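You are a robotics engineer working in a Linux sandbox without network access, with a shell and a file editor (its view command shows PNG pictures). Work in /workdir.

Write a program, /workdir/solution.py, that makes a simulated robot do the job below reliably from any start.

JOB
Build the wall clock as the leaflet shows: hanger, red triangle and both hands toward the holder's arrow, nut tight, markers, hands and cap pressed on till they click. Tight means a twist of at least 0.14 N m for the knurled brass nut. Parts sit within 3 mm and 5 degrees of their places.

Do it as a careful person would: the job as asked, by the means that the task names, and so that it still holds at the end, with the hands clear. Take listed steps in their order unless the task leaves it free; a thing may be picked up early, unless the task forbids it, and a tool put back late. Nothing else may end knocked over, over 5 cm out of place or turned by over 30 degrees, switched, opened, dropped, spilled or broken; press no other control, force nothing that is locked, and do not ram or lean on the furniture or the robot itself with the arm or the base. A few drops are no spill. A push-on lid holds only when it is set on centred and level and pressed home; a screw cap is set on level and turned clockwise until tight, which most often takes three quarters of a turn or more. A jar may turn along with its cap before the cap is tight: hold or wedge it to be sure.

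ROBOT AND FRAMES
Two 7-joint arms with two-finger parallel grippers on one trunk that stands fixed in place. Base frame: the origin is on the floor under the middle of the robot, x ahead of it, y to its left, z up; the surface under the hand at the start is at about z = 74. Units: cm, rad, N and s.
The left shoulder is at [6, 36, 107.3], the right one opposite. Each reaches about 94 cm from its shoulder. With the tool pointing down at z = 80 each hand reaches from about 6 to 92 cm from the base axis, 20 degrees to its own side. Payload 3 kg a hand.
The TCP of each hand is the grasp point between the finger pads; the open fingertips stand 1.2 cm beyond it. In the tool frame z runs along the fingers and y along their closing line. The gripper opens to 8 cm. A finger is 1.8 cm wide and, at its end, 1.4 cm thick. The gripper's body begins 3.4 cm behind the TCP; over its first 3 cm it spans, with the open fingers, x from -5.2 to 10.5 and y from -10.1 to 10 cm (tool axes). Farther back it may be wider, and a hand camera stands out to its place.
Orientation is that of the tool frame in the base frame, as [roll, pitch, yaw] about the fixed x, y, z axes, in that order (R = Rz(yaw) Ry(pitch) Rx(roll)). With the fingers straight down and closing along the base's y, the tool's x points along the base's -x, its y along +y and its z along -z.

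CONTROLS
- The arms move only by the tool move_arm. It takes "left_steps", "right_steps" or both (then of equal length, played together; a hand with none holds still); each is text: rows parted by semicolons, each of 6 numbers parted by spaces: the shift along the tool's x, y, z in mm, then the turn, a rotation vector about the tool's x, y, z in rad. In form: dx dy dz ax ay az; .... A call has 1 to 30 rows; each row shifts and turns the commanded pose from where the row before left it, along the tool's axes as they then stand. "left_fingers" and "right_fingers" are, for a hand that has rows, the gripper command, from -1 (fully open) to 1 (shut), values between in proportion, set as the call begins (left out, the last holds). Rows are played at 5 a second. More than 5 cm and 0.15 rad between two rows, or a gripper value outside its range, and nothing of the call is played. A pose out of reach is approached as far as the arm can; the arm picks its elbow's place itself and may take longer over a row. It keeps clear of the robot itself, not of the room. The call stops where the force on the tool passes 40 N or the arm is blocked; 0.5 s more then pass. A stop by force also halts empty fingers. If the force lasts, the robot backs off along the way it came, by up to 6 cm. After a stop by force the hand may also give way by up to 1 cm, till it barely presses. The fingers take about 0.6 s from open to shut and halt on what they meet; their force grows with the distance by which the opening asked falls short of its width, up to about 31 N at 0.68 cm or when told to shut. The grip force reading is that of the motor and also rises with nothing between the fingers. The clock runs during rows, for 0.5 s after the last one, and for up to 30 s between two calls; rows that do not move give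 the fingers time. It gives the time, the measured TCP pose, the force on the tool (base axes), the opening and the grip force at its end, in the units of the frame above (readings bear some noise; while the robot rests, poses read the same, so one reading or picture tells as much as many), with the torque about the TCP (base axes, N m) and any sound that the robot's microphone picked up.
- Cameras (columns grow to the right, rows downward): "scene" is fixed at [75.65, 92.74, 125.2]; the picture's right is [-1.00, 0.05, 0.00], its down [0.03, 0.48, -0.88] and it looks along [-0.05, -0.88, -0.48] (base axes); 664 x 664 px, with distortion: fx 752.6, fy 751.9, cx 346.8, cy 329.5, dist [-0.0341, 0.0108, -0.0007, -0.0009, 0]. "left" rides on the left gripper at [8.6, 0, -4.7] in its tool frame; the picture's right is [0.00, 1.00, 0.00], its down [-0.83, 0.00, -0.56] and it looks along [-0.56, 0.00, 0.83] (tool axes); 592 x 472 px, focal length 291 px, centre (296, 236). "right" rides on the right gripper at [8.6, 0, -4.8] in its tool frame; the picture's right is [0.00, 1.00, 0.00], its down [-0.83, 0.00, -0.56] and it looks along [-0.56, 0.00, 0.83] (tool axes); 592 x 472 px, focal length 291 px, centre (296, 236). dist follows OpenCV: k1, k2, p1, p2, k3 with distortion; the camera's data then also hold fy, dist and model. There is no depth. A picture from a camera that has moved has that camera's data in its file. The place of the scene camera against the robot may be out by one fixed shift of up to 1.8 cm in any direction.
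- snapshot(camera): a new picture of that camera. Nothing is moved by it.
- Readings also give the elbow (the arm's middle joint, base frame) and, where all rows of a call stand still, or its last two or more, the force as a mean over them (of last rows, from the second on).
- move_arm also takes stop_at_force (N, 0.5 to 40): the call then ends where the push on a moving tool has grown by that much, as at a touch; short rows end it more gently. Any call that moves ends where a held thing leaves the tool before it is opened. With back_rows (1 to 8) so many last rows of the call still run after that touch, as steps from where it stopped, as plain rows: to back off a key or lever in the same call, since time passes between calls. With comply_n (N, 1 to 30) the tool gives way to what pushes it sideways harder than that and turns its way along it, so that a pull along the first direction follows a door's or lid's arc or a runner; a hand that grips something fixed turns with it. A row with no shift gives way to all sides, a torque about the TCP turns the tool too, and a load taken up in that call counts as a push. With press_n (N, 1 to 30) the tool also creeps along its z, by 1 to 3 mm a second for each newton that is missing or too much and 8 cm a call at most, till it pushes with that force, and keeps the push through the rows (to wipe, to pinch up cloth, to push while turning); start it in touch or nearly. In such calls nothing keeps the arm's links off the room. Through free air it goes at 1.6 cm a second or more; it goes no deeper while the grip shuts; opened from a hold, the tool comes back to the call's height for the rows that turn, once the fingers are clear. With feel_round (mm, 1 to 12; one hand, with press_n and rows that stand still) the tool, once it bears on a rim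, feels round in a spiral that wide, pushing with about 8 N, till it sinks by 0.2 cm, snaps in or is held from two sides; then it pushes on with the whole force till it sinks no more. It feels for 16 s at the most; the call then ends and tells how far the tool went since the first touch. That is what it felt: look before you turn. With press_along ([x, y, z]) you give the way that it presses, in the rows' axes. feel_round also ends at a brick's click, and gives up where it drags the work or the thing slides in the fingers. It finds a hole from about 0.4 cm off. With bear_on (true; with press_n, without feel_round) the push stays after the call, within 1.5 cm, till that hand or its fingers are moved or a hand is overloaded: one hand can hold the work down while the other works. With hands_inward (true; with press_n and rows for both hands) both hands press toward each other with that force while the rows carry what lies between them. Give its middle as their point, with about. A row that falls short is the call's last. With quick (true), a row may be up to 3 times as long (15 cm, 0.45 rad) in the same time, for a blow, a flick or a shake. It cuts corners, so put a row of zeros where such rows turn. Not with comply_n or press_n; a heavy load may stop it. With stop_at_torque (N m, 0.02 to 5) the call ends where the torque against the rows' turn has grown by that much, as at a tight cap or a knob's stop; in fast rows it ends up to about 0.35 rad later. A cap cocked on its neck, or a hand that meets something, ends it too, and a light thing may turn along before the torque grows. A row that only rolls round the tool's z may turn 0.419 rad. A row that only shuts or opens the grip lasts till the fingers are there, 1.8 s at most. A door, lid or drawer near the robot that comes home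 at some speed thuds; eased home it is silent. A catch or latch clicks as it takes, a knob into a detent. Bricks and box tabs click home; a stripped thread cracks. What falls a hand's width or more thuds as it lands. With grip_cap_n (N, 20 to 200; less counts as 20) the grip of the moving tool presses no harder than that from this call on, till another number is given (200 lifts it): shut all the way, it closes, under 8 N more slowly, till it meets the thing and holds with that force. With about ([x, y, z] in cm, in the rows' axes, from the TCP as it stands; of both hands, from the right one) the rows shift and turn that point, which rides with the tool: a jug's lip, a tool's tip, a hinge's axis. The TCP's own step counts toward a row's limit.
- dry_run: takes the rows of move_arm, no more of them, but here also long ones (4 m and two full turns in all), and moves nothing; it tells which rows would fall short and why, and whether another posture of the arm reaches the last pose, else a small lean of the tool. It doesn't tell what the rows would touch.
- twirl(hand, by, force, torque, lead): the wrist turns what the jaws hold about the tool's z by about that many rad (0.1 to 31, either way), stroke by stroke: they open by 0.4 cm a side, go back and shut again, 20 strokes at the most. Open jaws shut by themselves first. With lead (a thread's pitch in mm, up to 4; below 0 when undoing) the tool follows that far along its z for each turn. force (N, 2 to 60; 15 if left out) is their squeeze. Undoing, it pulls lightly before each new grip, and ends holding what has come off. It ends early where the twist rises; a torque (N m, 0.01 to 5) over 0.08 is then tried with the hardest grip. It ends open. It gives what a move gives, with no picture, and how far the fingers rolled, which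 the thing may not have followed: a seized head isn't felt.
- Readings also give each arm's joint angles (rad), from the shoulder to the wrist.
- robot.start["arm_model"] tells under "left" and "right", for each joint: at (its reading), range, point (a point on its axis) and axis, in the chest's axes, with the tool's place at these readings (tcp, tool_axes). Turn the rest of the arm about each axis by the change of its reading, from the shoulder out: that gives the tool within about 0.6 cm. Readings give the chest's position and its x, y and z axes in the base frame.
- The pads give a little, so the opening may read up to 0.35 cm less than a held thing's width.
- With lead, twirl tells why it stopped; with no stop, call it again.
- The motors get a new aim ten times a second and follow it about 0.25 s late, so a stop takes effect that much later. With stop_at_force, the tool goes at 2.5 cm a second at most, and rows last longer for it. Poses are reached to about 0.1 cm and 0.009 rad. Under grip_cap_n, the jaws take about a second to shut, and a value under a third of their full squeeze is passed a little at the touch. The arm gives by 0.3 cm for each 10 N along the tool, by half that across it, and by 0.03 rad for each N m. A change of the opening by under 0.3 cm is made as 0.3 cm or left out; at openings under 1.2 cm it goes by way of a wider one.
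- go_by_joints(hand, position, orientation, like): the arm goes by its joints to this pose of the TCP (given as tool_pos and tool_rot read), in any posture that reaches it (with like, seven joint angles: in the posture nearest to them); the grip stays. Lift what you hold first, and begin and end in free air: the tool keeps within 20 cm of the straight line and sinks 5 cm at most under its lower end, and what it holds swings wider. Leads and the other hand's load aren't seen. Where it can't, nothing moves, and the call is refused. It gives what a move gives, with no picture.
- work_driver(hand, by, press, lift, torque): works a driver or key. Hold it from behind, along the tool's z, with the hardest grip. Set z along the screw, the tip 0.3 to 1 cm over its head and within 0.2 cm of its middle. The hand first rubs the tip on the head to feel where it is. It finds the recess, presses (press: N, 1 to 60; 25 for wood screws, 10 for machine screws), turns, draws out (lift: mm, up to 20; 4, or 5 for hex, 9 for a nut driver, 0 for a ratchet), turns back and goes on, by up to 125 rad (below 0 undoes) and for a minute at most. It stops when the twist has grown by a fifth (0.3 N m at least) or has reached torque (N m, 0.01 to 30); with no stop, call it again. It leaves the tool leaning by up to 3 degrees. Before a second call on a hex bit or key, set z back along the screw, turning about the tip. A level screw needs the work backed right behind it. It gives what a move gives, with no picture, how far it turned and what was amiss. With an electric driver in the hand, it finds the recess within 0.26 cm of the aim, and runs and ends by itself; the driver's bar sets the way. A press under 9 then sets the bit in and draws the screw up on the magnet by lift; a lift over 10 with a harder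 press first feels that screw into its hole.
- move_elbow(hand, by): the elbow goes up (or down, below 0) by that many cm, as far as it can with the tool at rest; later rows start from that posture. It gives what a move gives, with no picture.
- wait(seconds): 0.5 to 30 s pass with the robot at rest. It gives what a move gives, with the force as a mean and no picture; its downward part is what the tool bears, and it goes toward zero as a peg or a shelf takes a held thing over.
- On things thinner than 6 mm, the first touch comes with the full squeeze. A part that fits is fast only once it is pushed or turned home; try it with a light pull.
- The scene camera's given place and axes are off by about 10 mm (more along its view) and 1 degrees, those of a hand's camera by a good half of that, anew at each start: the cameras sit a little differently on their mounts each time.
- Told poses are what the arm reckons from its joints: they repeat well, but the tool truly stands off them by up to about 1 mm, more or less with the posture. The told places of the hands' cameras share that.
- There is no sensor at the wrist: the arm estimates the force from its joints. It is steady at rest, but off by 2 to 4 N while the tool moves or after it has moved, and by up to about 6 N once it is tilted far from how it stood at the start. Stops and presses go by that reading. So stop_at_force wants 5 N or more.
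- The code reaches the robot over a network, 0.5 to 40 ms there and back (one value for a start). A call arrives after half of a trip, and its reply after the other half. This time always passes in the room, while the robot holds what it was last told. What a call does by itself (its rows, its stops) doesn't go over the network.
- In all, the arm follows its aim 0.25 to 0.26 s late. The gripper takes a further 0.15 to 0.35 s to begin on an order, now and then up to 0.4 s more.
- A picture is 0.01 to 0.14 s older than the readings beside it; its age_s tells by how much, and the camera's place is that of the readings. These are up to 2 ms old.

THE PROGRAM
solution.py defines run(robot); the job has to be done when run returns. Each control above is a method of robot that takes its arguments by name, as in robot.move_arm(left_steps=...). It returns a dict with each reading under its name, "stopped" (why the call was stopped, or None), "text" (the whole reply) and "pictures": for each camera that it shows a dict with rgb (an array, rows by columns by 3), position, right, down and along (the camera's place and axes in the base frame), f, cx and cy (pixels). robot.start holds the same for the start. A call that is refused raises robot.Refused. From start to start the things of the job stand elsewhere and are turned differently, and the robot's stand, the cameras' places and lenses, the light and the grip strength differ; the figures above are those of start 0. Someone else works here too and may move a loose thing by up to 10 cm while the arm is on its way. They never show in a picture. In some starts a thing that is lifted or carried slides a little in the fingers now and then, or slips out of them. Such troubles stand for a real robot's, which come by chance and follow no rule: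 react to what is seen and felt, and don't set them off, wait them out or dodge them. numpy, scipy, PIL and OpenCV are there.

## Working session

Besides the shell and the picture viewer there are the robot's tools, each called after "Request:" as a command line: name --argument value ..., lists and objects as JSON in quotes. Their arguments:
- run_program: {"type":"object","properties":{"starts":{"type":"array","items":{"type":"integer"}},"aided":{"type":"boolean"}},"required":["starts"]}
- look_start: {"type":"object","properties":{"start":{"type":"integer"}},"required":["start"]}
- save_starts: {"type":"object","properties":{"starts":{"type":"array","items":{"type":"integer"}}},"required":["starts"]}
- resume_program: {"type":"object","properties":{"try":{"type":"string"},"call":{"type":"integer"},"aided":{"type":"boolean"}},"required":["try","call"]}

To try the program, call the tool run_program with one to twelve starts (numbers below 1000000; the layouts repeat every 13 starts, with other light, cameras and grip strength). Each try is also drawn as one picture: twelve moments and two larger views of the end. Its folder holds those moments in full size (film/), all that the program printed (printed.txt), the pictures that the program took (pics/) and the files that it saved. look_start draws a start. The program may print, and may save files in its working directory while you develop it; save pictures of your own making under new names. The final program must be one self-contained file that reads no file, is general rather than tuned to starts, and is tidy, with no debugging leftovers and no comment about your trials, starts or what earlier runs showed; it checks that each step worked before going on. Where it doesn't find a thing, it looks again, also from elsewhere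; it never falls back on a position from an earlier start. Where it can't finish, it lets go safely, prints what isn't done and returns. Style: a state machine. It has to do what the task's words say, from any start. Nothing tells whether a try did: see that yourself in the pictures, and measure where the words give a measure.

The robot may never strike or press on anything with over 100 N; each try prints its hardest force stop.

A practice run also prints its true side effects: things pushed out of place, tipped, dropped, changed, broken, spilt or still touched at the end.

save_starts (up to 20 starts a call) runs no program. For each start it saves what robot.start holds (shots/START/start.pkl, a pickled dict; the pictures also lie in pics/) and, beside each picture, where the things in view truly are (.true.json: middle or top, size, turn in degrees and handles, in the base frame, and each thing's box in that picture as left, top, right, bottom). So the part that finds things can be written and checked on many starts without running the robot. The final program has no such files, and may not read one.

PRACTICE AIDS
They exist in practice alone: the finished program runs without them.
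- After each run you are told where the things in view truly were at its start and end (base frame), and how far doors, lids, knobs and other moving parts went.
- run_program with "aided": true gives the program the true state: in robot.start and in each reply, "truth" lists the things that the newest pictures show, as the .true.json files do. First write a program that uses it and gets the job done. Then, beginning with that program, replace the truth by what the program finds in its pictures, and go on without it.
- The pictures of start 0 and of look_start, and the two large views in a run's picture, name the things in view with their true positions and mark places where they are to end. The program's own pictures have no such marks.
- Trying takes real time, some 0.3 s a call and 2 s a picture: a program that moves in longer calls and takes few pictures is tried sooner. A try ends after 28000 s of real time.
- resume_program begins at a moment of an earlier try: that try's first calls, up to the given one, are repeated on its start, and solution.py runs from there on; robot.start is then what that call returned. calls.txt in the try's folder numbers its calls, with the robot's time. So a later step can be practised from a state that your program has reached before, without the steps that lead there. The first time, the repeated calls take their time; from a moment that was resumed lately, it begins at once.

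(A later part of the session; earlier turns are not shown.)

```bash
cd /workdir && cat src/p6*.py
```

```text
# ----------------------------------------------------------------------------------- the arms

FULL_GRIP, WRENCH_GRIP, SOFT_GRIP = 200, 32, 20
FULL_STRETCH = 70.7
STILL = np.zeros(6)
FINGERTIPS = slice(20)                    # among the balls that cover a hand


class Trouble(Exception):
    """A step did not go as meant; a fresh look may mend it."""


def tip_depth(lean):
    """How far the lowest point of the fingertips lies under the TCP."""
    return 0.5 * abs(np.sin(lean)) + 0.8 * np.cos(lean) + 0.4


def hand_balls(hand, opening):
    """Balls (x, y, z, radius) that cover a hand with a margin, beginning with its fingertips."""
    finger = [(x, y, 0.8, 0.44) for x in (-0.5, 0.5) for y in (0.4, 1.0)]
    finger += [(x, y, 1.06, 0.15) for x in (-0.76, 0.76) for y in (0.1, 0.7, 1.3)]
    finger += [(x, 0.7, z, 0.7) for x in (-0.25, 0.25) for z in (0, -1)] + [(0, 1.5, -2.3, 1.25)]
    balls = [(x, side * (y + opening / 2), z, radius) for x, y, z, radius in finger for side in (1, -1)]
    balls += [(x, y, -4.45, 1.4) for x in (-1.6, 1.6) for y in np.arange(-9, 9.1, 1.5)]
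    balls += [(-5.0, y, -4.7, 0.8) for y in np.arange(-4.2, 4.3, 1.05)]
    balls += [(x, y, z, 0.9) for x, z in ((9.5, -5.2), (7.8, -6.2), (10.9, -7.2)) for y in (-1.5, 0, 1.5)]
    balls = np.array(balls)
    balls[:, :3] = balls[:, :3] @ hand_axes(*hand[3:]).T + hand[:3]
    return balls


def rows_between(start, end, count):
    """Rows for move_arm that lead a hand evenly from one pose to another."""
    rows, axes = [], hand_axes(*start[3:])
    for pose in np.linspace(start, end, count + 1)[1:]:
        after = hand_axes(*pose[3:])
        rows.append(np.r_[10 * (end - start)[:3] @ axes / count, Rotation.from_matrix(axes.T @ after).as_rotvec()])
        axes = after
    return rows


def as_text(rows):
    return "; ".join(" ".join(f"{x:.5f}" for x in row) for row in rows)


class Link:
    """The robot, its latest readings, and the sounds heard since they were last cleared."""

    def __init__(self, robot):
        self.robot, self.reply, self.sounds = robot, robot.start, ""

    def play(self, rows, **options):
        """Plays rows for some arms together; returns why they were stopped, if they were."""
        for k in range(0, max(map(len, rows.values())), 30):
            steps = {f"{arm.side}_steps": as_text(own[k:k + 30]) for arm, own in rows.items()}
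            self.reply = self.robot.move_arm(**steps, **options)
            self.sounds += f" {self.reply.get('heard') or ''}"
            if self.reply["stopped"]:
                return self.reply["stopped"]
        return None

    def follow(self, paths, step=4.5, swing=0.13, rest=1, **options):
        """Leads some arms together from where they are through lists of poses."""
        rows = {arm: [] for arm in paths}
        now = {arm: arm.pose for arm in paths}
        for poses in zip(*paths.values()):
            ways = np.array([pose - now[arm] for arm, pose in zip(paths, poses)])
            count = int(max(np.linalg.norm(ways[:, :3], axis=1).max() / step,
                            np.linalg.norm(ways[:, 3:], axis=1).max() / swing)) + 1
            for arm, pose in zip(paths, poses):
                rows[arm] += rows_between(now[arm], pose, count)
                now[arm] = pose
        return self.play({arm: own + [STILL] * rest for arm, own in rows.items()}, **options)

    def clicked(self):
        return "snap" in self.sounds or "click" in self.sounds


class Arm:
    """One arm with its camera."""

    def __init__(self, link, side):
        self.link, self.side = link, side
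        self.sign = 1 if side == "left" else -1
        self.shift = -74.0 * UP           # from its readings to the frame that both arms share
        self.shoulder = np.array([6.0, 36.0 * self.sign, 107.3]) + self.shift
        self.other = None
        self.white, self.mount = None, np.zeros(6)
        self.cramped = False

    def reading(self, name):
        return np.array(self.link.reply[f"{self.side}_{name}"], float)

    @property
    def pose(self):
        place = self.reading("tool_pos") + self.shift
        azimuth, lean, roll = attitude(Rotation.from_euler("xyz", self.reading("tool_rot")).as_matrix())
        wound = self.outward(place) + self.sign * (np.pi + self.reading("joint angles")[6])
        return np.r_[place, wound + wrap(azimuth - wound), lean, roll]

    @property
    def opening(self):
        return float(self.reading("opening"))

    @property
    def squeezes(self):
        return self.reading("grasp_force") > 1.2

    @property
    def load(self):
        """The upward force on the tool."""
        return self.reading("wrist_force")[2]

    @property
    def down(self):
        """Which way is down, in the tool's axes."""
        return (-UP @ hand_axes(*self.pose[3:])).tolist()

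    # reach

    def outward(self, place):
        return bearing(place[:3] - self.shoulder)

    def wound(self, pose):
        """The same pose, with its azimuth counted within the wrist's range."""
        middle = self.outward(pose) + self.sign * 2.36
        return np.r_[pose[:3], middle + wrap(pose[3] - middle), pose[4:]]

    def stretch(self, pose):
        """How far the wrist joint lies from the shoulder."""
        along = hand_axes(*pose[3:])[:, 2]
        back = self.shoulder - (pose[:3] - 20.7 * along)
        return np.hypot(np.sqrt(back @ back - (back @ along) ** 2) - 8.8, back @ along)

    def reaches(self, pose):
        forearm = (0.9 * heading(self.outward(pose)) - 0.42 * UP) @ hand_axes(*pose[3:])
        turn = pose[3] - self.outward(pose)
        wrist = turn + wrap(bearing(forearm) - turn) - self.sign * 2.36
        return abs(wrist) <= 2.8 and self.stretch(pose) <= FULL_STRETCH

    def drawn_in(self, pose):
        """A pose, moved toward the shoulder by as much as it is out of reach."""
        return moved(pose, -1.1 * max(0, self.stretch(pose) - FULL_STRETCH) * heading(self.outward(pose)))

    def route(self, start, goal, step, swing=0.12):
        """Poses from a start to a goal, all within reach."""
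        count = int(max(np.linalg.norm((goal - start)[:3]) / step, np.linalg.norm((goal - start)[3:]) / swing)) + 1
        return np.array([start, *map(self.drawn_in, np.linspace(start, goal, count + 1)[1:-1]), goal])

    def could_go(self, *poses):
        """Asks the robot whether the arm can go on through some poses."""
        self.alone().unbend(poses[0])
        rows, now = [], self.pose
        for pose in poses:
            way = self.route(now, pose, 15, 0.6)
            rows += [rows_between(start, end, 1)[0] for start, end in zip(way, way[1:])]
            now = pose
        reply = self.link.robot.dry_run(**{f"{self.side}_steps": as_text(rows[:30])})
        return f"{self.side} hand would fall short" not in reply

    # motions

    def fingers(self, opening):
        return {} if opening is None else {f"{self.side}_fingers": 1 - min(opening, 8.0) / 4}

    def go(self, *poses, opening=None, leeway=1.5, **options):
        """Moves through free air."""
        stopped = self.link.follow({self: poses}, **self.fingers(opening), **options)
        if stopped:
            raise Trouble(f"the {self.side} arm was stopped: {stopped}")
        short = np.linalg.norm((self.pose - poses[-1])[:3])
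        self.cramped |= short > 1.5
        if short > leeway:
            raise Trouble(f"the {self.side} arm fell short")

    def travel(self, goal, above=10.5, rest=2, **options):
        """Moves up till the whole hand is above a height, across, and down."""
        self.unbend(goal)
        way = self.route(self.pose, goal, 4.0)
        for pose in way:
            balls = hand_balls(pose, 0)
            pose[2] += max(0, above - (balls[:, 2] - balls[:, 3]).min())
        self.go(*way, goal, rest=rest, **options)

    def rise(self, by):
        self.go(moved(self.pose, up=by), step=1.5)

    def approach(self, goal, step=0.4):
        """Moves gently to where nothing should be in the way."""
        self.go(goal, step=step, stop_at_force=12)

    def sink(self, depth, force=6):
        """Moves straight down; returns whether something was in the way."""
        return bool(self.link.follow({self: [moved(self.pose, up=-depth)]}, step=0.12, stop_at_force=force))

    def graze(self, height, more):
        """Sinks to a height, or up to so much more, till it touches.  An early stop may be the reading's noise."""
        touched = self.sink(self.pose[2] - height + more, 5)
        return self.sink(self.pose[2] - height + more, 7) if self.pose[2] > height + 0.15 else touched

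    def nudge(self, down):
        """Shifts the commanded pose down, whatever the hand bears on."""
        now = self.pose
        return self.link.play({self: rows_between(now, moved(now, up=-down), 1) + [STILL] * 2})

    def press(self, idle, limit, check=lambda: None):
        """Bears down harder and harder till something clicks, with a check before each push."""
        for down in [0.4] + [0.16] * 10:
            if self.link.clicked() or self.load - idle > limit or check() or self.nudge(down):
                break
        return self.link.clicked()

    def ease(self, idle):
        """Backs off till the hand hardly presses."""
        for _ in range(4):
            if self.load - idle > 4:
                self.nudge(-0.035 * (self.load - idle))

    def feel(self, width, force):
        """Feels round, in a spiral of that width, for the hole under what is held."""
        self.link.play({self: [STILL] * 3}, press_n=force, feel_round=10 * width, press_along=self.down)

    def twist(self, angle, step, **options):
        """Rolls the hand round its fingers; clockwise from above where they point down."""
        count = int(abs(angle) / step + 0.999)
        if abs(angle) > 0.02:
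            self.link.play({self: [np.r_[np.zeros(5), angle / count]] * count + [STILL] * 2}, **options)

    def grip(self, force=FULL_GRIP, opening=0.0):
        self.link.play({self: [STILL] * 8}, grip_cap_n=force, **self.fingers(opening))

    def open(self, opening):
        self.link.play({self: [STILL] * 4}, **self.fingers(opening))

    def withdraw(self):
        """Lets go and backs out along the fingers."""
        if self.squeezes and self.opening > 0.3:
            self.open(self.opening + 1.2)
        now = self.pose
        if now[2] < 12:
            back = moved(now, -3.5 * hand_axes(*now[3:])[:, 2])
            self.go(back, moved(back, up=4), step=1.5)

    def unbend(self, goal):
        """Goes by its joints to above a goal.  Rows would leave it twisted, or twist it near its shoulder."""
        joints = self.reading("joint angles")
        twisted = joints[1] < 0.1 or abs(joints[2]) > 1.0 or abs(joints[4]) > 2.2
        if self.cramped or twisted and not self.squeezes:
            if self.pose[2] < 17:
                with suppress(Trouble):
                    self.rise(19 - self.pose[2])
            if self.pose[2] < 12:
                raise Trouble(f"the {self.side} arm can't rise")
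            goal = self.drawn_in(moved(goal, up=max(0, 19 - goal[2])))
            outward = self.outward(goal)
            with suppress(self.link.robot.Refused):
                self.link.reply = self.link.robot.go_by_joints(
                    hand=self.side, position=(goal[:3] - self.shift).tolist(),
                    orientation=Rotation.from_matrix(hand_axes(*goal[3:])).as_euler("xyz").tolist(),
                    like=[-self.sign * outward, 0.3, 0, 1.8, 0, 1.1, self.sign * (goal[3] - outward) - np.pi])
                self.cramped = False

    def park(self):
        now, place = self.pose, np.array([59.0, 66.0 * self.sign, 24.0])
        if gap(now, place) > 2:
            pose = hand_pose(place, now[3])
            self.travel(pose if self.reaches(pose) else hand_pose(place, self.outward(place)), above=18)

    def alone(self):
        """Has the other arm make room."""
        self.other.park()
        return self

    # seeing

    def viewpoint(self, target, distance, azimuth, lean=0.6, roll=0.0, aside=0.0):
        """The pose that shows a target from a distance; with a lean of 0.6 it looks straight down."""
        sight = rotation(0, aside, 0) @ CAMERA_AXES[:, 2]
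        return self.drawn_in(hand_pose(target, azimuth, lean, CAMERA + distance * sight, roll))

    def look(self):
        picture = self.link.robot.snapshot(camera=self.side)["pictures"][self.side]
        if self.white is None:
            self.white = table_colour(picture["rgb"])
        return View(picture, self.shift, self.pose, self.opening, self.white, self.mount)


class Hold:
    """A part in a hand: its place and axes in the tool frame."""

    def __init__(self, arm, part, width, hand, pose):
        self.arm, self.part, self.width = arm, part, width
        self.update(hand, pose)
        self.place[1] = 0.0

    def update(self, hand, pose):
        axes = hand_axes(*hand[3:])
        self.place, self.axes = (pose[:3] - hand[:3]) @ axes, axes.T @ thing_axes(pose)

    def pose_at(self, hand):
        axes = hand_axes(*hand[3:])
        return thing_pose(hand[:3] + axes @ self.place, axes @ self.axes)

    @property
    def pose(self):
        return self.pose_at(self.arm.pose)

    @property
    def firm(self):
        return self.arm.squeezes and -0.5 < self.arm.opening - self.width < 0.2

    @property
    def lean(self):
        """The hand's lean at which the part is upright."""
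        return np.arctan2(self.axes[0, 2], -self.axes[2, 2])

    @property
    def spin(self):
        """How far the upright part's x is turned from the hand's azimuth."""
        return bearing(hand_axes(0, self.lean) @ self.axes[:, 0])

    def hand_for(self, seat, azimuth):
        """The hand's pose that sets the part on a seat; a part with a blade decides the azimuth."""
        azimuth = seat[5] - self.spin if self.part.blade else azimuth
        return self.arm.wound(hand_pose(seat, azimuth, self.lean, self.place))

    def shut(self):
        """Shuts the fingers.  Rubber has to stay round: it is held lightly, and taken anew if it is squashed."""
        if self.part is not SPACER:
            return self.arm.grip()
        for squeeze in (0.4, 0.4, 0.45, 0.5):
            self.arm.grip(opening=self.width - squeeze)
            if self.firm:
                return
            self.release()

    def check(self):
        if not self.firm:
            raise Trouble(f"the {self.part.name} is not in the fingers")

    def look(self, view):
        """Measures the part in the fingers, where it may have slid."""
        self.check()
        pose, support = measure([view], self.part, self.pose)
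        if support < 0.35 or points_so([view], self.part, pose) < 0.5:
            raise Trouble(f"the {self.part.name} can't be made out in the fingers")
        self.update(view.hand, pose)

    def sag(self, by):
        """Notes that the part hangs lower than was thought; in the picture it stays where it is."""
        ray = self.place - CAMERA
        self.place = self.place + ray * by / (self.arm.down @ ray)

    def release(self):
        self.arm.open(self.width + 0.9)


class Cradle:
    """The open fingers of both hands as ramps under the dial's rim, their cameras facing its middle."""

    OPENINGS = {"left": 8.0, "right": 1.3}
    LEAN = 0.55
    NOTCH, RAMP = (0.72, 0, -0.8), (0.88, 0, -0.1)        # behind the pads, and on them

    def __init__(self, arms, middle, line, lean=LEAN, touch=NOTCH):
        self.arms = arms
        self.touch = touch                # where the rim lies on the fingers
        self.middle = middle[:3]          # of the face of a dial that lies as meant
        self.line = line                  # from the right hand to the left one
        self.lean = lean                  # of the right hand, which reaches farther when it leans more
        self.seesaw = 0.0                 # how much higher the left hand stands

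    def pose(self, arm, slack=0.0, up=0.0):
        away = np.sqrt(DIAL_RADIUS ** 2 - (self.OPENINGS[arm.side] / 2) ** 2) - 0.1 + slack
        rim = self.middle + (up - DIAL_THICK) * UP + arm.sign * (away * heading(self.line) + self.seesaw * UP)
        azimuth, lean = (self.line + np.pi, self.LEAN) if arm.side == "left" else (self.line, self.lean)
        return hand_pose(rim, azimuth, lean, self.touch)

    def poses(self, slack=0.0, up=0.0):
        return [self.pose(arm, slack, up) for arm in self.arms]

    def move(self, *stations, step=0.3, **options):
        """Leads both hands through pairs of poses."""
        paths = dict(zip(self.arms, zip(*stations)))
        stopped = self.arms[0].link.follow(paths, step=step, swing=0.06 * max(step, 1), rest=2, **options)
        if stopped:
            raise Trouble(f"the hands were stopped: {stopped}")

    def settle(self, *offsets):
        """Goes gently through some (slack, up) offsets."""
        self.move(*(self.poses(*offset) for offset in offsets), stop_at_force=14)

    def sweep(self, middle, line, lean, step=1.2, **options):
        """Carries the dial to another place, turning the hands' line."""
        start, end, stations = np.r_[self.middle, self.line, self.lean], np.r_[middle, line, lean], []
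        for state in np.linspace(start, end, int(np.linalg.norm((end - start) * [1, 1, 1, 10, 15])) + 2)[1:]:
            self.middle, self.line, self.lean = state[:3], state[3], state[4]
            stations.append(self.poses())
        self.move(*stations, step=step, **options)

    def set_down(self, height):
        self.middle, self.seesaw, self.touch = np.r_[self.middle[:2], height], 0.0, self.RAMP
        self.settle((0, 0.1), (1.2, 0.1))

    def leave(self):
        self.move(self.poses(1.2, 9), step=2)

    def look(self, expected):
        """The dial's pose, as the mean of what both cameras show."""
        return np.mean([sight_dial(arm, expected) for arm in self.arms], 0)


def sight_dial(arm, expected):
    view, shape = arm.look(), dial_shape(bare=True)
    pose, support = fit([view], shape, snap(view, shape, expected, 1.2), (0.5, 0.5, 0.5, 0.08, 0.08, 0.08), (14, 9) + ROUGH)
    if support < 0.45 or tilt_of(pose) > 0.15:
        raise Trouble("the dial does not lie level where it should")
    return pose
```

```bash
cd /workdir && cat src/p8*.py | head -420
```

```text
# -------------------------------------------------------------------------- the state machine

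# Views of the holder for calibration: azimuth from the arm's own, distance, lean, roll, aside.
CALIBRATION_VIEWS = {
    "left": [(-0.3, 22, 0.35, 0.3, 0), (0, 24, 0.8, 0, -0.2), (0, 20, 0.4, 0, 0), (0, 28, 0.1, 0, 0),
             (0.8, 22, 0.3, 0, 0), (1.6, 22, 0.5, 0, 0), (1.6, 25, 0.1, -0.2, 0), (2.4, 24, 0, 0.2, 0),
             (3.14, 22, -0.2, 0, 0), (3.14, 28, 0, 0, 0)],
    "right": [(0.3, 22, 0.45, -0.3, 0), (0, 24, 0.8, 0, -0.2), (0, 20, 0.4, 0, 0), (0, 28, 0.4, 0, 0),
              (-0.8, 22, 0.4, 0.2, 0), (-1.6, 25, 0.1, 0.3, 0), (-2.4, 26, -0.2, 0.2, 0),
              (-3.14, 25, -0.35, 0, 0), (-3.14, 28, -0.2, 0, 0)]}
OVERVIEWS = {"left": [(64, 34), (70, 46), (70, 22)], "right": [(66, -10), (68, -24), (62, 2)]}
RASTER = [np.array([x, y, 0.0]) for y in (4, -18, 26, -40, 48) for x in (62, 82)]
# Offsets toward the hand's camera and across; a slide along its line of sight is hard to see.
PECKS = [(0, 0), (0, 0), (0.13, 0), (-0.13, 0), (0.26, 0), (-0.26, 0), (0, 0.1), (0, -0.1), (0.39, 0), (-0.39, 0)]
POCKET_PECKS = [(0, 0), (0, 0), *circle(0.09, count=4)[:, :2], *circle(0.17, count=6)[:, :2]]
NUT_STROKE, FREE_THREAD = 4.3, 28.0
NUT_FLATS = 1.99                          # the opening reads less where the pads lie flat on the nut
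PATIENCE = 24                             # troubles that one step may have


class State(Enum):
    """Each state is the method of Job with that name; it returns the state that follows."""
    CALIBRATE = "calibrate"
    SURVEY = "survey"
    FIND_PART = "find_part"
    PICK_PART = "pick_part"
    CARRY_PART = "carry_part"
    FIT_PART = "fit_part"
    CHECK_PART = "check_part"
    CHECK_MOVEMENT = "check_movement"
    LAY_DOWN = "lay_down"
    DRAG_PART = "drag_part"
    TIP_PART = "tip_part"
    PRESS_MARKERS = "press_markers"
    LIFT_DIAL = "lift_dial"
    SEAT_DIAL = "seat_dial"
    PUT_BACK_DIAL = "put_back_dial"
    CHECK_DIAL = "check_dial"
    TURN_DIAL = "turn_dial"
    RUN_DOWN_NUT = "run_down_nut"
    TIGHTEN_NUT = "tighten_nut"
    INSPECT = "inspect"
    RECOVER = "recover"
    NEXT_STEP = "next_step"
    DONE = "done"


@dataclass
class Step:
    """A step of the leaflet, the state that takes it up, and what is known while it lasts."""
    name: str
    state: State
    part: Part = None
    troubles: int = 0
    hints: tuple = ()                     # where its part was last seen, the latest first
    spots: tuple = ()                     # where its part was gone for in vain
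    tried: tuple = ()                     # the hand's poses so far, in grasping and in setting on
    askew: np.ndarray = None              # the part's pose where it sits badly on its seat
    misfits: int = 0                      # how often it did so since it last lay on the table
    holes: list = None                    # that the part may go to
    hole: int = None                      # that it is going to
    azimuth: float = 0.0                  # of the hand that sets it on
    clicked: bool = False

    def attempts(self, pose):
        return sum(gap(spot, pose) < 1.2 for spot in self.spots)


def put(part, **known):
    return [Step(part.name, State.FIND_PART, part, **known) for _ in part.holes]


def put_nut(**known):
    return [*put(NUT, **known), Step("running the nut down", State.RUN_DOWN_NUT),
            Step("aligning the dial", State.CHECK_DIAL)]


def leaflet():
    return [Step("finding the holder", State.CALIBRATE), Step("finding the parts", State.SURVEY),
            *put(MOVEMENT), *put(SPACER), Step("dial", State.LIFT_DIAL),
            *put(WASHER), *put_nut(), Step("tightening the nut", State.TIGHTEN_NUT),
            *put(GOLD), Step("pressing the gold markers", State.PRESS_MARKERS),
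            *put(WHITE), Step("pressing the white markers", State.PRESS_MARKERS),
            *put(HOUR), *put(MINUTE), *put(CAP), Step("last inspection", State.INSPECT)]


class Job:
    def __init__(self, robot):
        self.link = Link(robot)
        self.arms = self.left, self.right = Arm(self.link, "left"), Arm(self.link, "right")
        self.left.other, self.right.other = self.right, self.left
        self.bench = Bench()
        self.steps = leaflet()
        self.stale = True                 # the stock has to be looked at anew
        self.grasp = self.shove = None    # the latest that were planned
        self.hold = None                  # of the part in a hand
        self.cradle = self.first_cradle = None        # while the dial is carried, and as it was lifted
        self.unpressed = []               # (marker, hole) of those that have not clicked yet
        self.nut_turned = 0.0
        self.faults = []                  # what can't be mended

    @property
    def step(self):
        return self.steps[0]

    def run(self, state=State.CALIBRATE):
        troubles = (Trouble, self.link.robot.Refused, ValueError, cv2.error)      # the last two from a useless picture
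        while state is not State.DONE:
            try:
                state = getattr(self, state.value)()
            except troubles as trouble:
                print(f"{self.step.name}: {trouble}")
                self.step.troubles += 1
                state = State.RECOVER if self.step.troubles <= PATIENCE + 3 else State.DONE
        for arm in self.arms:
            with suppress(*troubles):
                arm.withdraw()
                arm.park()
        undone = self.faults + [step.name for step in self.steps]
        print("not done: " + ", ".join(undone) if undone else "the clock is built")

    def next_step(self):
        self.steps.pop(0)
        return self.step.state if self.steps else State.DONE

    def again(self):
        return self.step.state if self.step.troubles <= PATIENCE else State.DONE

    def recover(self):
        """Gets the hands safe after trouble, and decides where to go on."""
        step, hold = self.step, self.hold
        self.stale = True
        if self.cradle is not None:
            return State.SEAT_DIAL if step.troubles % 3 and step.troubles <= PATIENCE else State.PUT_BACK_DIAL
        if hold is not None and hold.firm:
            hold.arm.rise(1.5)
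            return State.CARRY_PART if step.troubles % 3 and step.troubles <= PATIENCE else State.LAY_DOWN
        if hold is not None:
            step.hints, self.hold = (hold.pose, *step.hints[:1]), None
            if step.holes and step.troubles <= PATIENCE and gap(hold.pose, self.bench.seat(step.part, step.hole)) < 1.5:
                hold.arm.rise(4)
                return State.CHECK_MOVEMENT if step.part is MOVEMENT else State.CHECK_PART
        for arm in self.arms:
            with suppress(Trouble):
                arm.withdraw()
        return self.again()

    # ------------------------------------------------------------------------------- looking

    def overviews(self, arm):
        """Views from high above the table, each from another place."""
        for x, y in OVERVIEWS[arm.side]:
            arm.alone().travel(arm.viewpoint((x, y, 0), 44, 0), opening=8)
            yield arm.look()

    def search(self, arm, finder, top):
        """Looks for a thing with a top of that height till finder(view, near, radius) sees it."""
        sightings = (finder(view, view.middle(top), 30) for view in self.overviews(arm))
        return next((pose for pose in sightings if pose is not None), None)

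    def views_of(self, arm, place, distance, slant=None):
        """A view of a place from above, and one at a slant, along an azimuth or against it."""
        room, outward = self.bench.room(), arm.outward(place)
        turn = 0.9 * arm.sign + (0 if slant is None else wrap(slant - outward - 0.9 * arm.sign, np.pi))
        for azimuth, lean in ((outward, 0.6), (outward + turn, 0.0)):
            pose = arm.viewpoint(place, distance, azimuth, lean)
            pose = pose if arm.reaches(pose) else arm.viewpoint(place, distance, azimuth + np.pi * arm.sign, lean)
            arm.alone().travel(moved(pose, up=max(0, room.headroom(hand_balls(pose, 8), 2))), opening=8, leeway=7)
            yield arm.look()

    def calibrate(self):
        """Finds the holder with each arm, and from it how the arm's camera sits."""
        for arm in self.arms:
            holder = self.search(arm, find_holder, HOLDER_TOP)
            if holder is None:
                raise Trouble("the holder is not in sight")
            mount, holder[2], views = np.r_[0, 0, holder[2] - HOLDER_TOP, 0, 0, 0], HOLDER_TOP, []
            for k, (azimuth, distance, *slant) in enumerate(CALIBRATION_VIEWS[arm.side]):
                arm.travel(arm.viewpoint(holder, distance, arm.outward(holder) + azimuth, *slant),
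                           opening=(8, 5.5, 3, 1.5)[k % 4], rest=4)
                views.append(arm.look())
            mount, holder, support = calibrate(views, holder, mount + arm.mount)
            if support < 0.7:
                raise Trouble(f"the {arm.side} camera could not be calibrated")
            if arm is self.left:
                self.bench.holder = level((*holder[:2], HOLDER_TOP), holder[5])
            arm.mount, arm.shift = mount, arm.shift + (self.bench.holder - holder)[:3]
        return State.NEXT_STEP

    def survey(self):
        for tray in (BOARD, BLOCK):
            if tray not in self.bench.trays:
                self.survey_trays(tray)
        return State.NEXT_STEP

    def survey_dial(self):
        dial, bench = self.search(self.left, find_dial, DIAL_STAND), self.bench
        if dial is None:
            raise Trouble("the dial is not in sight on its stand")
        bench.stand = dial if bench.dial is None else moved(bench.stand, (dial - bench.dial)[:3])
        bench.dial = dial

    def survey_movement(self):
        self.survey_dial()
        self.bench.stock[MOVEMENT] = []
        pose = self.search(self.left, find_movement, 0)
        pose = None if pose is None else self.examine(self.left, MOVEMENT, pose)
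        self.bench.stock[MOVEMENT] = [] if pose is None else [pose]

    def survey_trays(self, wanted):
        for view in self.overviews(self.right):
            if wanted in [tray for tray in (BOARD, BLOCK) if self.bench.take_stock(view, tray)]:
                return
        raise Trouble(f"the {wanted.name} is not in sight")

    def sightings(self, part, spots, looks):
        """The poses of what looks like a loose part round some spots."""
        for spot in (np.r_[spot[:2], 0] for spot in spots):
            arm = min(self.arms, key=lambda arm: gap(arm.shoulder, spot))
            for view in islice(self.views_of(arm, spot - 3 * heading(arm.outward(spot)), 26), looks):
                poses = (self.examine(arm, part, place) for place in self.bench.suspects(view, part, spot)[:3])
                yield from (pose for pose in poses if pose is not None)

    def search_stray(self, part):
        """Looks where a part was last seen, then all over.  What could not be had before comes last."""
        step, doubtful = self.step, []
        trays = [pose for tray, pose in self.bench.trays.items() if tray is part.tray]
        for spots, looks, trust in ((step.hints[:1], 2, 0), (step.hints[1:], 1, 5), (trays + RASTER, 1, np.inf)):
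            for pose in self.sightings(part, spots, looks):
                if step.attempts(pose) < 2:
                    return pose
                doubtful.append(pose)
            if doubtful and min(map(step.attempts, doubtful)) < trust:
                return min(doubtful, key=step.attempts)
        step.troubles += 5
        raise Trouble(f"the {part.name} is nowhere in sight")

    def examine(self, arm, part, place):
        """The pose of a loose part near a place, if a close look shows one."""
        across = bearing(thing_axes(place)[:, 0]) + np.pi / 2 if part.pointer else None
        views = list(self.views_of(arm, place, 14 + 1.5 * part.extent, across))
        room, best, merit = self.bench.room(), None, 0.0
        for pose, score in self.bench.strays(views, part, place, 1.5, fine=True)[:4]:
            pose = face_hanger(views, pose) if part is MOVEMENT else pose
            if pose is not None and score > 0.25:
                pose, support = measure(views, part, pose)
                score, hover = scan(views, part, [pose], 0)[1], room.hover(part, pose)
                worth = support + score + 0.5 * points_so(views, part, pose) - np.clip(2 * abs(hover) - 0.5, 0, 0.6)
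                slim = np.sin(tilt_of(pose)) * (part is WASHER)       # edge on, it fits any straight edge
                if support > 0.6 + 0.2 * slim and score > 0.3 and worth > merit:
                    best, merit = moved(pose, up=-hover * (abs(hover) < 0.35)), worth + 0.08
        return best

    # ---------------------------------------------------------------- the parts that are pinched

    def seats(self):
        return {hole: self.bench.seat(self.step.part, hole) for hole in self.step.holes}

    def find_part(self):
        step, part, bench = self.step, self.step.part, self.bench
        pose, step.askew = step.askew, None
        step.holes = [hole for hole in part.holes if hole not in bench.filled]
        if pose is None and (self.stale or part not in bench.stock):
            if part is MOVEMENT:
                self.survey_movement()
            else:
                self.survey_trays(part.tray)
            self.stale = False
        stuck = False
        if pose is None and len(bench.stock[part]) >= len(step.holes):
            pose, step.holes = bench.stock[part][0], step.holes[:1]
        elif pose is None:
            pose = self.search_stray(part)
            stuck = step.attempts(pose) % 4 == 3
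            if part is NUT and step.hints and thing_axes(pose)[:, 2] @ thing_axes(step.hints[0])[:, 2] < 0:
                pose = turned_over(part, pose)        # it looks alike both ways up
        step.hole, step.clicked = step.holes[0], False
        step.hints, step.spots = (pose, *step.hints[:1]), (*step.spots, pose)
        arms, room = self.arms if part is MOVEMENT else self.arms[::-1], bench.room(without=pose)
        self.shove = None if stuck else choose_shove(room, arms, part, pose)
        if self.shove is not None:
            return State.TIP_PART
        self.grasp = None if stuck else choose_grasp(room, arms, part, pose, self.seats(), step.tried)
        if self.grasp is None:
            return State.DRAG_PART
        step.tried += (self.grasp.hand,)
        return State.PICK_PART

    def drag_part(self):
        """Draws a part into the open under a fingertip."""
        step, pose = self.step, self.step.hints[0]
        arm, hand, shift = choose_drag(self.bench.room(without=pose), self.arms, step.part, pose)
        arm.travel(moved(hand, up=1.5), opening=0, grip_cap_n=SOFT_GRIP)
        arm.graze(hand[2], 0.5)
        arm.nudge(0.12)
        return self.stroke(arm, shift)

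    def tip_part(self):
        """Tips a clock hand that stands on edge onto its underside."""
        arm, hand, shift = self.shove
        arm.travel(moved(hand, up=1.5), opening=0, grip_cap_n=SOFT_GRIP)
        arm.approach(hand)
        return self.stroke(arm, shift)

    def stroke(self, arm, shift):
        """Ends a drag or a shove, after which the part has to be found anew."""
        step, pose = self.step, self.step.hints[0]
        self.link.follow({arm: [moved(arm.pose, shift)]}, step=0.25, stop_at_force=15)
        arm.rise(4)
        arm.open(2)
        step.hints, step.troubles, self.stale = (moved(pose, shift), pose), step.troubles + 1, True
        return self.again()

    def pick_part(self):
        step, part, grasp, arm = self.step, self.step.part, self.grasp, self.grasp.hold.arm
        arm.alone().travel(moved(grasp.hand, grasp.way, up=3), opening=grasp.opening)
        views, spread = [arm.look()], (0.2, 0.2, 0.03, 0, 0, 0.1 * bool(part.blade))
        pose, support = fit(views, part.shape, grasp.pose, spread)
        if support < 0.7:
            pose, score = scan(views, part, [grasp.pose], 1.0)
            if score < 0.2 or gap(pose, grasp.pose) > 0.7:
                raise Trouble(f"the {part.name} is no longer where it was")
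        arm.go(moved(grasp.hand, grasp.way + (pose - grasp.pose)[:3]), step=1.5, rest=2)
        views.append(arm.look())
        pose, support = fit(views, part.shape, pose, spread)
        if support < 0.5:
            raise Trouble(f"the {part.name} is no longer where it was")
        hand = moved(grasp.hand, (pose - grasp.pose)[:3])
        arm.approach(moved(hand, up=0.4 * grasp.grazing))
        if grasp.grazing and arm.graze(hand[2], 0.4 * part.flat) and not part.flat:
            arm.nudge(-0.1)
        self.hold = Hold(arm, part, grasp.hold.width, arm.pose, pose)
        self.hold.shut()
        self.bench.stock[part] = [other for other in self.bench.stock[part] if other is not grasp.pose]
        self.hold.check()
        arm.go(moved(arm.pose, grasp.way), step=1)
        self.hold.check()
        step.spots = tuple(spot for spot in step.spots if gap(spot, pose) > 1.2)
        return State.CARRY_PART if step.misfits < 2 else State.LAY_DOWN

    def aim(self, height, aside=(0, 0)):
        """The hand's pose that holds the part at a height above its seat."""
        seat = self.bench.seat(self.step.part, self.step.hole)
        if self.step.part.body:                   # it may have caught by its corners
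            seat[5] += (0, -0.015, 0.015)[self.step.troubles % 3]
        hand = self.hold.hand_for(moved(seat, up=height), self.step.azimuth)
        return moved(hand, rotation(0, 0, hand[3]) @ (*aside, 0))

    def take_aim(self, height, aside=(0, 0)):
        """Measures the held part and its seat in one picture, and lines them up."""
        hold, lean = self.hold, self.hold.lean
        view = hold.arm.look()
        hold.look(view)
        self.bench.sight(view)
        if abs(hold.lean - lean) > 0.2:
            raise Trouble(f"the {hold.part.name} has turned in the fingers")
        hold.arm.go(self.aim(height, aside), step=0.8, rest=2)

    def above_seat(self):
        self.hold.check()
        return self.hold.pose[2] - self.bench.seat(self.step.part, self.step.hole)[2]

    def carry_part(self):
        step, hold, room = self.step, self.hold, self.bench.room()
        ways = sorted(islice(placements(room, hold, self.seats()), 24), key=lambda way: repeats(way[1], step.tried))
        for hole, hand in ways[:6]:
            if hold.arm.could_go(moved(hand, up=4), hand):
                step.hole, step.azimuth, step.tried = hole, hand[3], (*step.tried, hand)
                hold.arm.go(*low_route(room, hold, self.aim(step.part.entry + 2)), step=2.5, rest=2)
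                for height in (0.5, 0.25):
                    self.take_aim(step.part.entry + height)
                return State.FIT_PART
        return State.LAY_DOWN

    def fit_part(self):
        """Lowers the part.  Where it catches, one with a bore feels round; another is tried beside the spot."""
        step, part, hold, arm = self.step, self.step.part, self.hold, self.hold.arm
        idle, self.link.sounds = arm.load, ""
        goal, enough = part.sink
        bored = not (part.pin or part.body)
        for k, aside in enumerate(PECKS[:4] if bored else POCKET_PECKS if part.body else PECKS):
            if k and bored:
                arm.feel(0.25, 8)
            elif k:
                hold.sag(np.clip(self.above_seat() - part.entry, 0, 0.5))
                arm.rise(0.4)
                self.take_aim(self.above_seat() - 0.1, aside)
            if self.above_seat() >= enough:
                arm.sink(self.above_seat() - goal)
            if self.above_seat() < max(enough, goal + 0.2):
                break
        else:
            raise Trouble(f"the {part.name} does not go on")
        if part.clicks and not arm.press(idle, 26, self.has_turned) and self.has_turned():
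            arm.ease(idle)
            raise Trouble(f"the {part.name} has turned in the fingers")
        step.clicked = self.link.clicked()
        arm.ease(idle)
        hold.release()
        self.hold = None
        arm.rise(part.entry + 2.5)
        return State.CHECK_MOVEMENT if part is MOVEMENT else State.CHECK_PART

    def has_turned(self):
        """Whether a held clock hand points beside the arrow.  Once it has clicked, that can't be mended."""
        hold = self.hold
        if not hold.part.pointer:
            return False
        hold.look(hold.arm.look())
        return abs(wrap(hold.pose[5] - self.bench.seat(hold.part)[5])) > 0.04

    def check_part(self):
        step, part, bench, arm = self.step, self.step.part, self.bench, self.grasp.hold.arm
        view, least = arm.look(), 0.55 if part.pin else 0.45      # a printed ring looks much like a marker
        bench.sight(view)
        pose = find_on_seat([view], part, bench.seat(part, step.hole), least)
        if pose is None:
            views = list(self.views_of(arm, bench.seat(part, step.hole), 17))
            bench.sight(views[0])
            pose = find_on_seat(views, part, bench.seat(part, step.hole), least, anyhow=True)
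```

```bash
cd /workdir && cat src/p8*.py | tail -n +421
```

```text
        seat = bench.seat(part, step.hole)
        if pose is None:
            step.hints = (seat, *step.hints[:1])
            raise Trouble(f"the {part.name} is not on its seat")
        if not step.clicked and (part.clicks or pose[2] - seat[2] > part.resting + 0.45 or tilt_of(pose) > 0.2):
            step.askew, step.misfits = pose, step.misfits + 1
            raise Trouble(f"the {part.name} is not down on its seat")
        if part.blade and abs(wrap(pose[5] - bench.holder[5])) > np.radians(5):
            self.faults.append(f"the {part.name} toward the arrow: it has clicked on askew")
        if bench.dial_on:
            bench.fitted.append((part, step.hole))
        if part.pin and not step.clicked:
            self.unpressed.append((part, step.hole))
        return State.NEXT_STEP

    def check_movement(self):
        seat = self.bench.seat(MOVEMENT)
        views = list(self.views_of(self.grasp.hold.arm, seat, 21))
        pose, support = fit(views, IN_POCKET, seat, (0.3, 0.3, 0.3, 0.05, 0.05, 0.1), ROUGH)
        if support < 0.5 or gap(pose, seat) > 0.3 or pose[2] > seat[2] + 0.3 or tilt_of(pose) > 0.06:
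            self.step.hints = (seat, *self.step.hints[:1])
            raise Trouble("the movement is not down in its pocket")
        self.bench.movement = level((*pose[:2], POCKET_FLOOR), pose[5])
        return State.NEXT_STEP

    def lay_down(self):
        """Lays the held part on the table, to take it anew."""
        hold, room = self.hold, self.bench.room()
        hand = resting_place(room, hold, self.step.troubles)
        hold.arm.go(*low_route(room, hold, moved(hand, up=1.5)), step=2.5, rest=2)
        hold.arm.sink(1.55)
        self.step.hints = (hold.pose, *self.step.hints[:1])
        hold.release()
        self.hold = None
        hold.arm.rise(4)
        self.step.troubles, self.step.misfits = self.step.troubles + 1, 0
        return self.again()

    def press_markers(self):
        """Presses the markers home with a fingertip, each till it clicks."""
        arm, bench = self.left.alone(), self.bench
        arm.travel(arm.viewpoint(bench.dial, 20, arm.outward(bench.dial), 0.35), opening=0, grip_cap_n=FULL_GRIP)
        if not bench.sight(arm.look()):
            raise Trouble("the dial is not on its seat")
        while self.unpressed:
            part, hole = self.unpressed[0]
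            seat = bench.seat(part, hole)
            touch = hand_pose(seat[:3] + (part.height + tip_depth(0)) * UP, arm.outward(seat))
            arm.travel(moved(touch, up=1.2), above=9.3)
            idle, self.link.sounds = arm.load, ""
            arm.sink(1.9, 8)
            if abs(arm.pose[2] - touch[2]) > 0.45:
                bench.fitted.remove(self.unpressed.pop(0))
                self.step.troubles += 1
                self.steps.insert(0, Step(part.name, State.FIND_PART, part, hints=(seat,)))
                raise Trouble("it is not down in its hole")
            clicked = arm.press(idle, 28)
            arm.rise(1.5)
            if not clicked and self.step.troubles % 3 < 2:    # silent under three such pushes, it was home before
                raise Trouble("a marker did not click")
            self.step.troubles += not clicked
            self.unpressed.pop(0)
        return State.NEXT_STEP

    # ------------------------------------------------------------------------------ the dial

    def reach_under_rim(self, arm, cradle, slack, up=0.0):
        hand, bench = cradle.pose(arm, slack, up), self.bench
        arm.travel(moved(hand, up=5), above=9.5, opening=cradle.OPENINGS[arm.side])
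        if gap(sight_dial(arm, bench.dial), bench.dial) > 1.2:
            raise Trouble("the dial is no longer where it was")
        arm.approach(hand, 0.5)

    def lift_dial(self):
        left, right, bench = self.left, self.right, self.bench
        if bench.dial_on:
            return State.CHECK_DIAL
        self.survey_dial()
        left.go(left.viewpoint(moved(bench.dial, (-3, 0, 0)), 24, np.pi / 2))
        bench.dial = sight_dial(left, bench.dial)
        push, cradle = dial_grasp(self.arms, bench.dial, bench.dial_turn())
        self.reach_under_rim(right.alone(), cradle, 0 if push.any() else 2, -0.3)
        if push.any():
            toward = push / np.linalg.norm(push)
            start = left.wound(hand_pose(bench.dial[:3] - 11.5 * toward, bearing(toward)))
            left.travel(moved(start, up=4), above=9.5, opening=4)
            left.approach(start, 0.5)
            left.go(moved(start, push + 1.33 * toward), step=0.25)
            left.go(moved(start, push), step=1)
            bench.dial = moved(bench.dial, push)
        self.reach_under_rim(left, cradle, 2, -0.3)
        dial = cradle.look(bench.dial)
        cradle.middle, bench.dial = dial[:3], level(dial, dial[5])
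        self.cradle, self.first_cradle = cradle, copy(cradle)
        cradle.move(cradle.poses(up=-0.3), step=0.4)
        return State.SEAT_DIAL

    def shift_dial(self, shift, line, lean=Cradle.LEAN, **options):
        bench, cradle = self.bench, self.cradle
        bench.dial = level(bench.dial[:3] + shift, bench.dial[5] + line - cradle.line)
        cradle.sweep(cradle.middle + shift, line, lean, **options)

    def raise_dial(self):
        cradle = self.cradle
        self.shift_dial((DIAL_STAND + 3 - cradle.middle[2]) * UP, cradle.line, cradle.lean, step=0.5)

    def seat_dial(self):
        """Threads the dial onto the shaft, looking at it before each of the shaft's steps."""
        bench, cradle = self.bench, self.cradle
        self.raise_dial()
        if cradle.look(bench.dial)[2] < bench.dial[2] - 1:
            raise Trouble("the dial did not come up")
        self.shift_dial(np.r_[(bench.movement - bench.dial)[:2], 0], np.clip(cradle.line + bench.dial_turn(), *SEATED_LINES))
        for underside in (SHAFT_TIP + 0.8, SHAFT_TIP + 0.3, SHAFT_SLEEVE + 0.3, SHAFT_BRASS + 0.3, SHAFT_BRASS - 0.8):
            bench.dial = seen = cradle.look(bench.dial)
            cradle.seesaw += 0.6 * DIAL_RADIUS * thing_axes(seen)[:, 2] @ heading(cradle.line)
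            self.shift_dial(bench.movement[:3] + underside * UP - on(seen, -DIAL_THICK * UP),
                            np.clip(cradle.line + bench.dial_turn(), *SEATED_LINES), step=0.3, stop_at_force=14)
        if cradle.look(bench.dial)[2] > bench.dial[2] + 0.4:
            raise Trouble("the dial has caught on the shaft")
        bench.dial[2], bench.dial_on, self.cradle = DIAL_SEAT, True, None
        cradle.set_down(DIAL_SEAT)
        cradle.leave()
        return State.CHECK_DIAL

    def put_back_dial(self):
        cradle, first = self.cradle, self.first_cradle
        self.raise_dial()
        self.shift_dial(np.r_[(first.middle - cradle.middle)[:2], 0], first.line, first.lean)
        self.bench.dial[2], self.cradle = DIAL_STAND, None
        cradle.set_down(DIAL_STAND)
        cradle.leave()
        return self.again()

    def check_dial(self):
        arm, bench = self.left.alone(), self.bench
        arm.travel(arm.viewpoint(bench.dial, 20, arm.pose[3], 0.2))
        dial, support = fit([arm.look()], dial_shape(), bench.dial, (0.5, 0.5, 0.5, 0.05, 0.05, 0.2), (12,) + ROUGH)
        if support < 0.45 or dial[2] > DIAL_SEAT + 0.3 or gap(dial, bench.movement) > 0.4:
            raise Trouble("the dial is not down on the shaft")
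        bench.dial = level((*dial[:2], DIAL_SEAT), dial[5])
        return State.NEXT_STEP if abs(bench.dial_turn()) < 0.025 else State.TURN_DIAL

    def turn_dial(self):
        """Turns the dial on the shaft, stroke by stroke, till its triangle points at the arrow."""
        bench, cradle = self.bench, Cradle(self.arms, self.bench.dial, SEATED_LINES.mean(), touch=Cradle.RAMP)
        for arm in self.arms:
            self.reach_under_rim(arm, cradle, 1.5)
        for _ in range(22):
            bench.dial[5] = cradle.look(bench.dial)[5]
            turn = np.clip(bench.dial_turn(), -np.ptp(SEATED_LINES), np.ptp(SEATED_LINES))
            if abs(turn) < 0.014:
                cradle.leave()
                return State.CHECK_DIAL
            cradle.line = SEATED_LINES.mean() - turn / 2
            cradle.move(cradle.poses(1.2, 0.1), step=1)
            cradle.settle((0.1, 0), (0.1, 0.5))
            cradle.line += turn
            bench.dial[5] += turn
            cradle.settle((0.1, 0.5))
            cradle.set_down(DIAL_SEAT)
        raise Trouble("the dial does not turn")

    # -------------------------------------------------------------------------------- the nut

    def reach_for_nut(self):
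        """Brings the left hand over the nut; returns its pose round it, wound fully back."""
        arm, bench = self.left.alone(), self.bench
        azimuth = arm.outward(bench.dial) + 4.8
        arm.travel(hand_pose(bench.dial[:3] + 6.5 * UP, azimuth), opening=3.2)
        if not bench.sight(arm.look()):
            raise Trouble("the dial is not on its seat")
        return hand_pose(bench.dial[:3] + (0.4 + tip_depth(0)) * UP, azimuth)

    def take_nut(self, hand, force):
        arm = self.left
        arm.twist(arm.pose[3] - hand[3], 0.41)
        arm.approach(hand, 0.6)
        arm.grip(force)
        if not 1.7 < arm.opening < 2.4:
            raise Trouble("the nut is not between the fingers")

    def run_down_nut(self):
        """Spins the nut down the thread till about a turn is left."""
        arm, hand = self.left, self.reach_for_nut()
        while self.nut_turned < FREE_THREAD:
            self.take_nut(hand, SOFT_GRIP)
            arm.twist(NUT_STROKE, 0.3)
            arm.open(3.2)
            self.nut_turned += NUT_STROKE
        arm.rise(5)
        return State.NEXT_STEP

    def tighten_nut(self):
        """Turns the nut on till it has twice resisted hard enough to pry the jaws apart."""
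        arm, hand, pried = self.left, self.reach_for_nut(), 0
        for _ in range(8):
            if pried < 2:
                self.take_nut(hand, WRENCH_GRIP)
                pried += self.wrench(arm)
                arm.open(3.2)
        arm.rise(5)
        if not pried and self.step.troubles < PATIENCE:
            self.bench.fitted.remove((NUT, None))
            self.step.troubles, self.nut_turned = self.step.troubles + 6, 0.0
            self.steps[:0] = put_nut(askew=turned_over(NUT, self.bench.seat(NUT)))
            raise Trouble("it spins without taking the thread, so it is turned over")
        if pried < 2 or not self.bench.sight(arm.look()):
            raise Trouble("the nut does not come tight")
        if abs(wrap(self.bench.dial[5] - self.bench.holder[5] + POCKET_PLAY)) > 0.047:
            self.take_nut(hand - [0, 0, 0, 2.5, 0, 0], FULL_GRIP)
            arm.twist(-2.5, 0.2)
            self.steps.insert(0, Step("aligning the dial", State.CHECK_DIAL))
            self.steps[1].troubles += 3
            raise Trouble("it has turned along with the nut")
        return State.NEXT_STEP

    def wrench(self, arm):
        """One stroke.  To pry the jaws off the nut's flats takes more than 0.14 N m, even with a weak grip."""
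        least = arm.opening
        for _ in range(int(NUT_STROKE / 0.14)):
            arm.twist(0.14, 0.14)
            least = min(least, arm.opening)
            if least < NUT_FLATS and arm.opening > least + 0.05:
                return True
        return False

    def inspect(self):
        """Looks over the finished clock."""
        bench = self.bench
        views = list(self.views_of(self.arms[self.step.troubles % 2], bench.dial, 22))
        if not bench.sight(views[0]) or abs(wrap(bench.dial[5] - bench.holder[5])) > np.radians(5):
            raise Trouble("the dial does not point at the arrow")
        for part, hole in bench.fitted:
            if (part.pin or part is CAP) and find_on_seat(views, part, bench.seat(part, hole)) is None:
                raise Trouble(f"a {part.name} is not in its place")
        minute, support = fit(views, MINUTE.shape, bench.seat(MINUTE), (0.05, 0.05, 0.15, 0.02, 0.02, 0.1))
        if support < 0.35 or abs(wrap(minute[5] - bench.holder[5])) > np.radians(5):
            raise Trouble("the minute hand does not point at the arrow")
        return State.NEXT_STEP


def run(robot):
    Job(robot).run()
```

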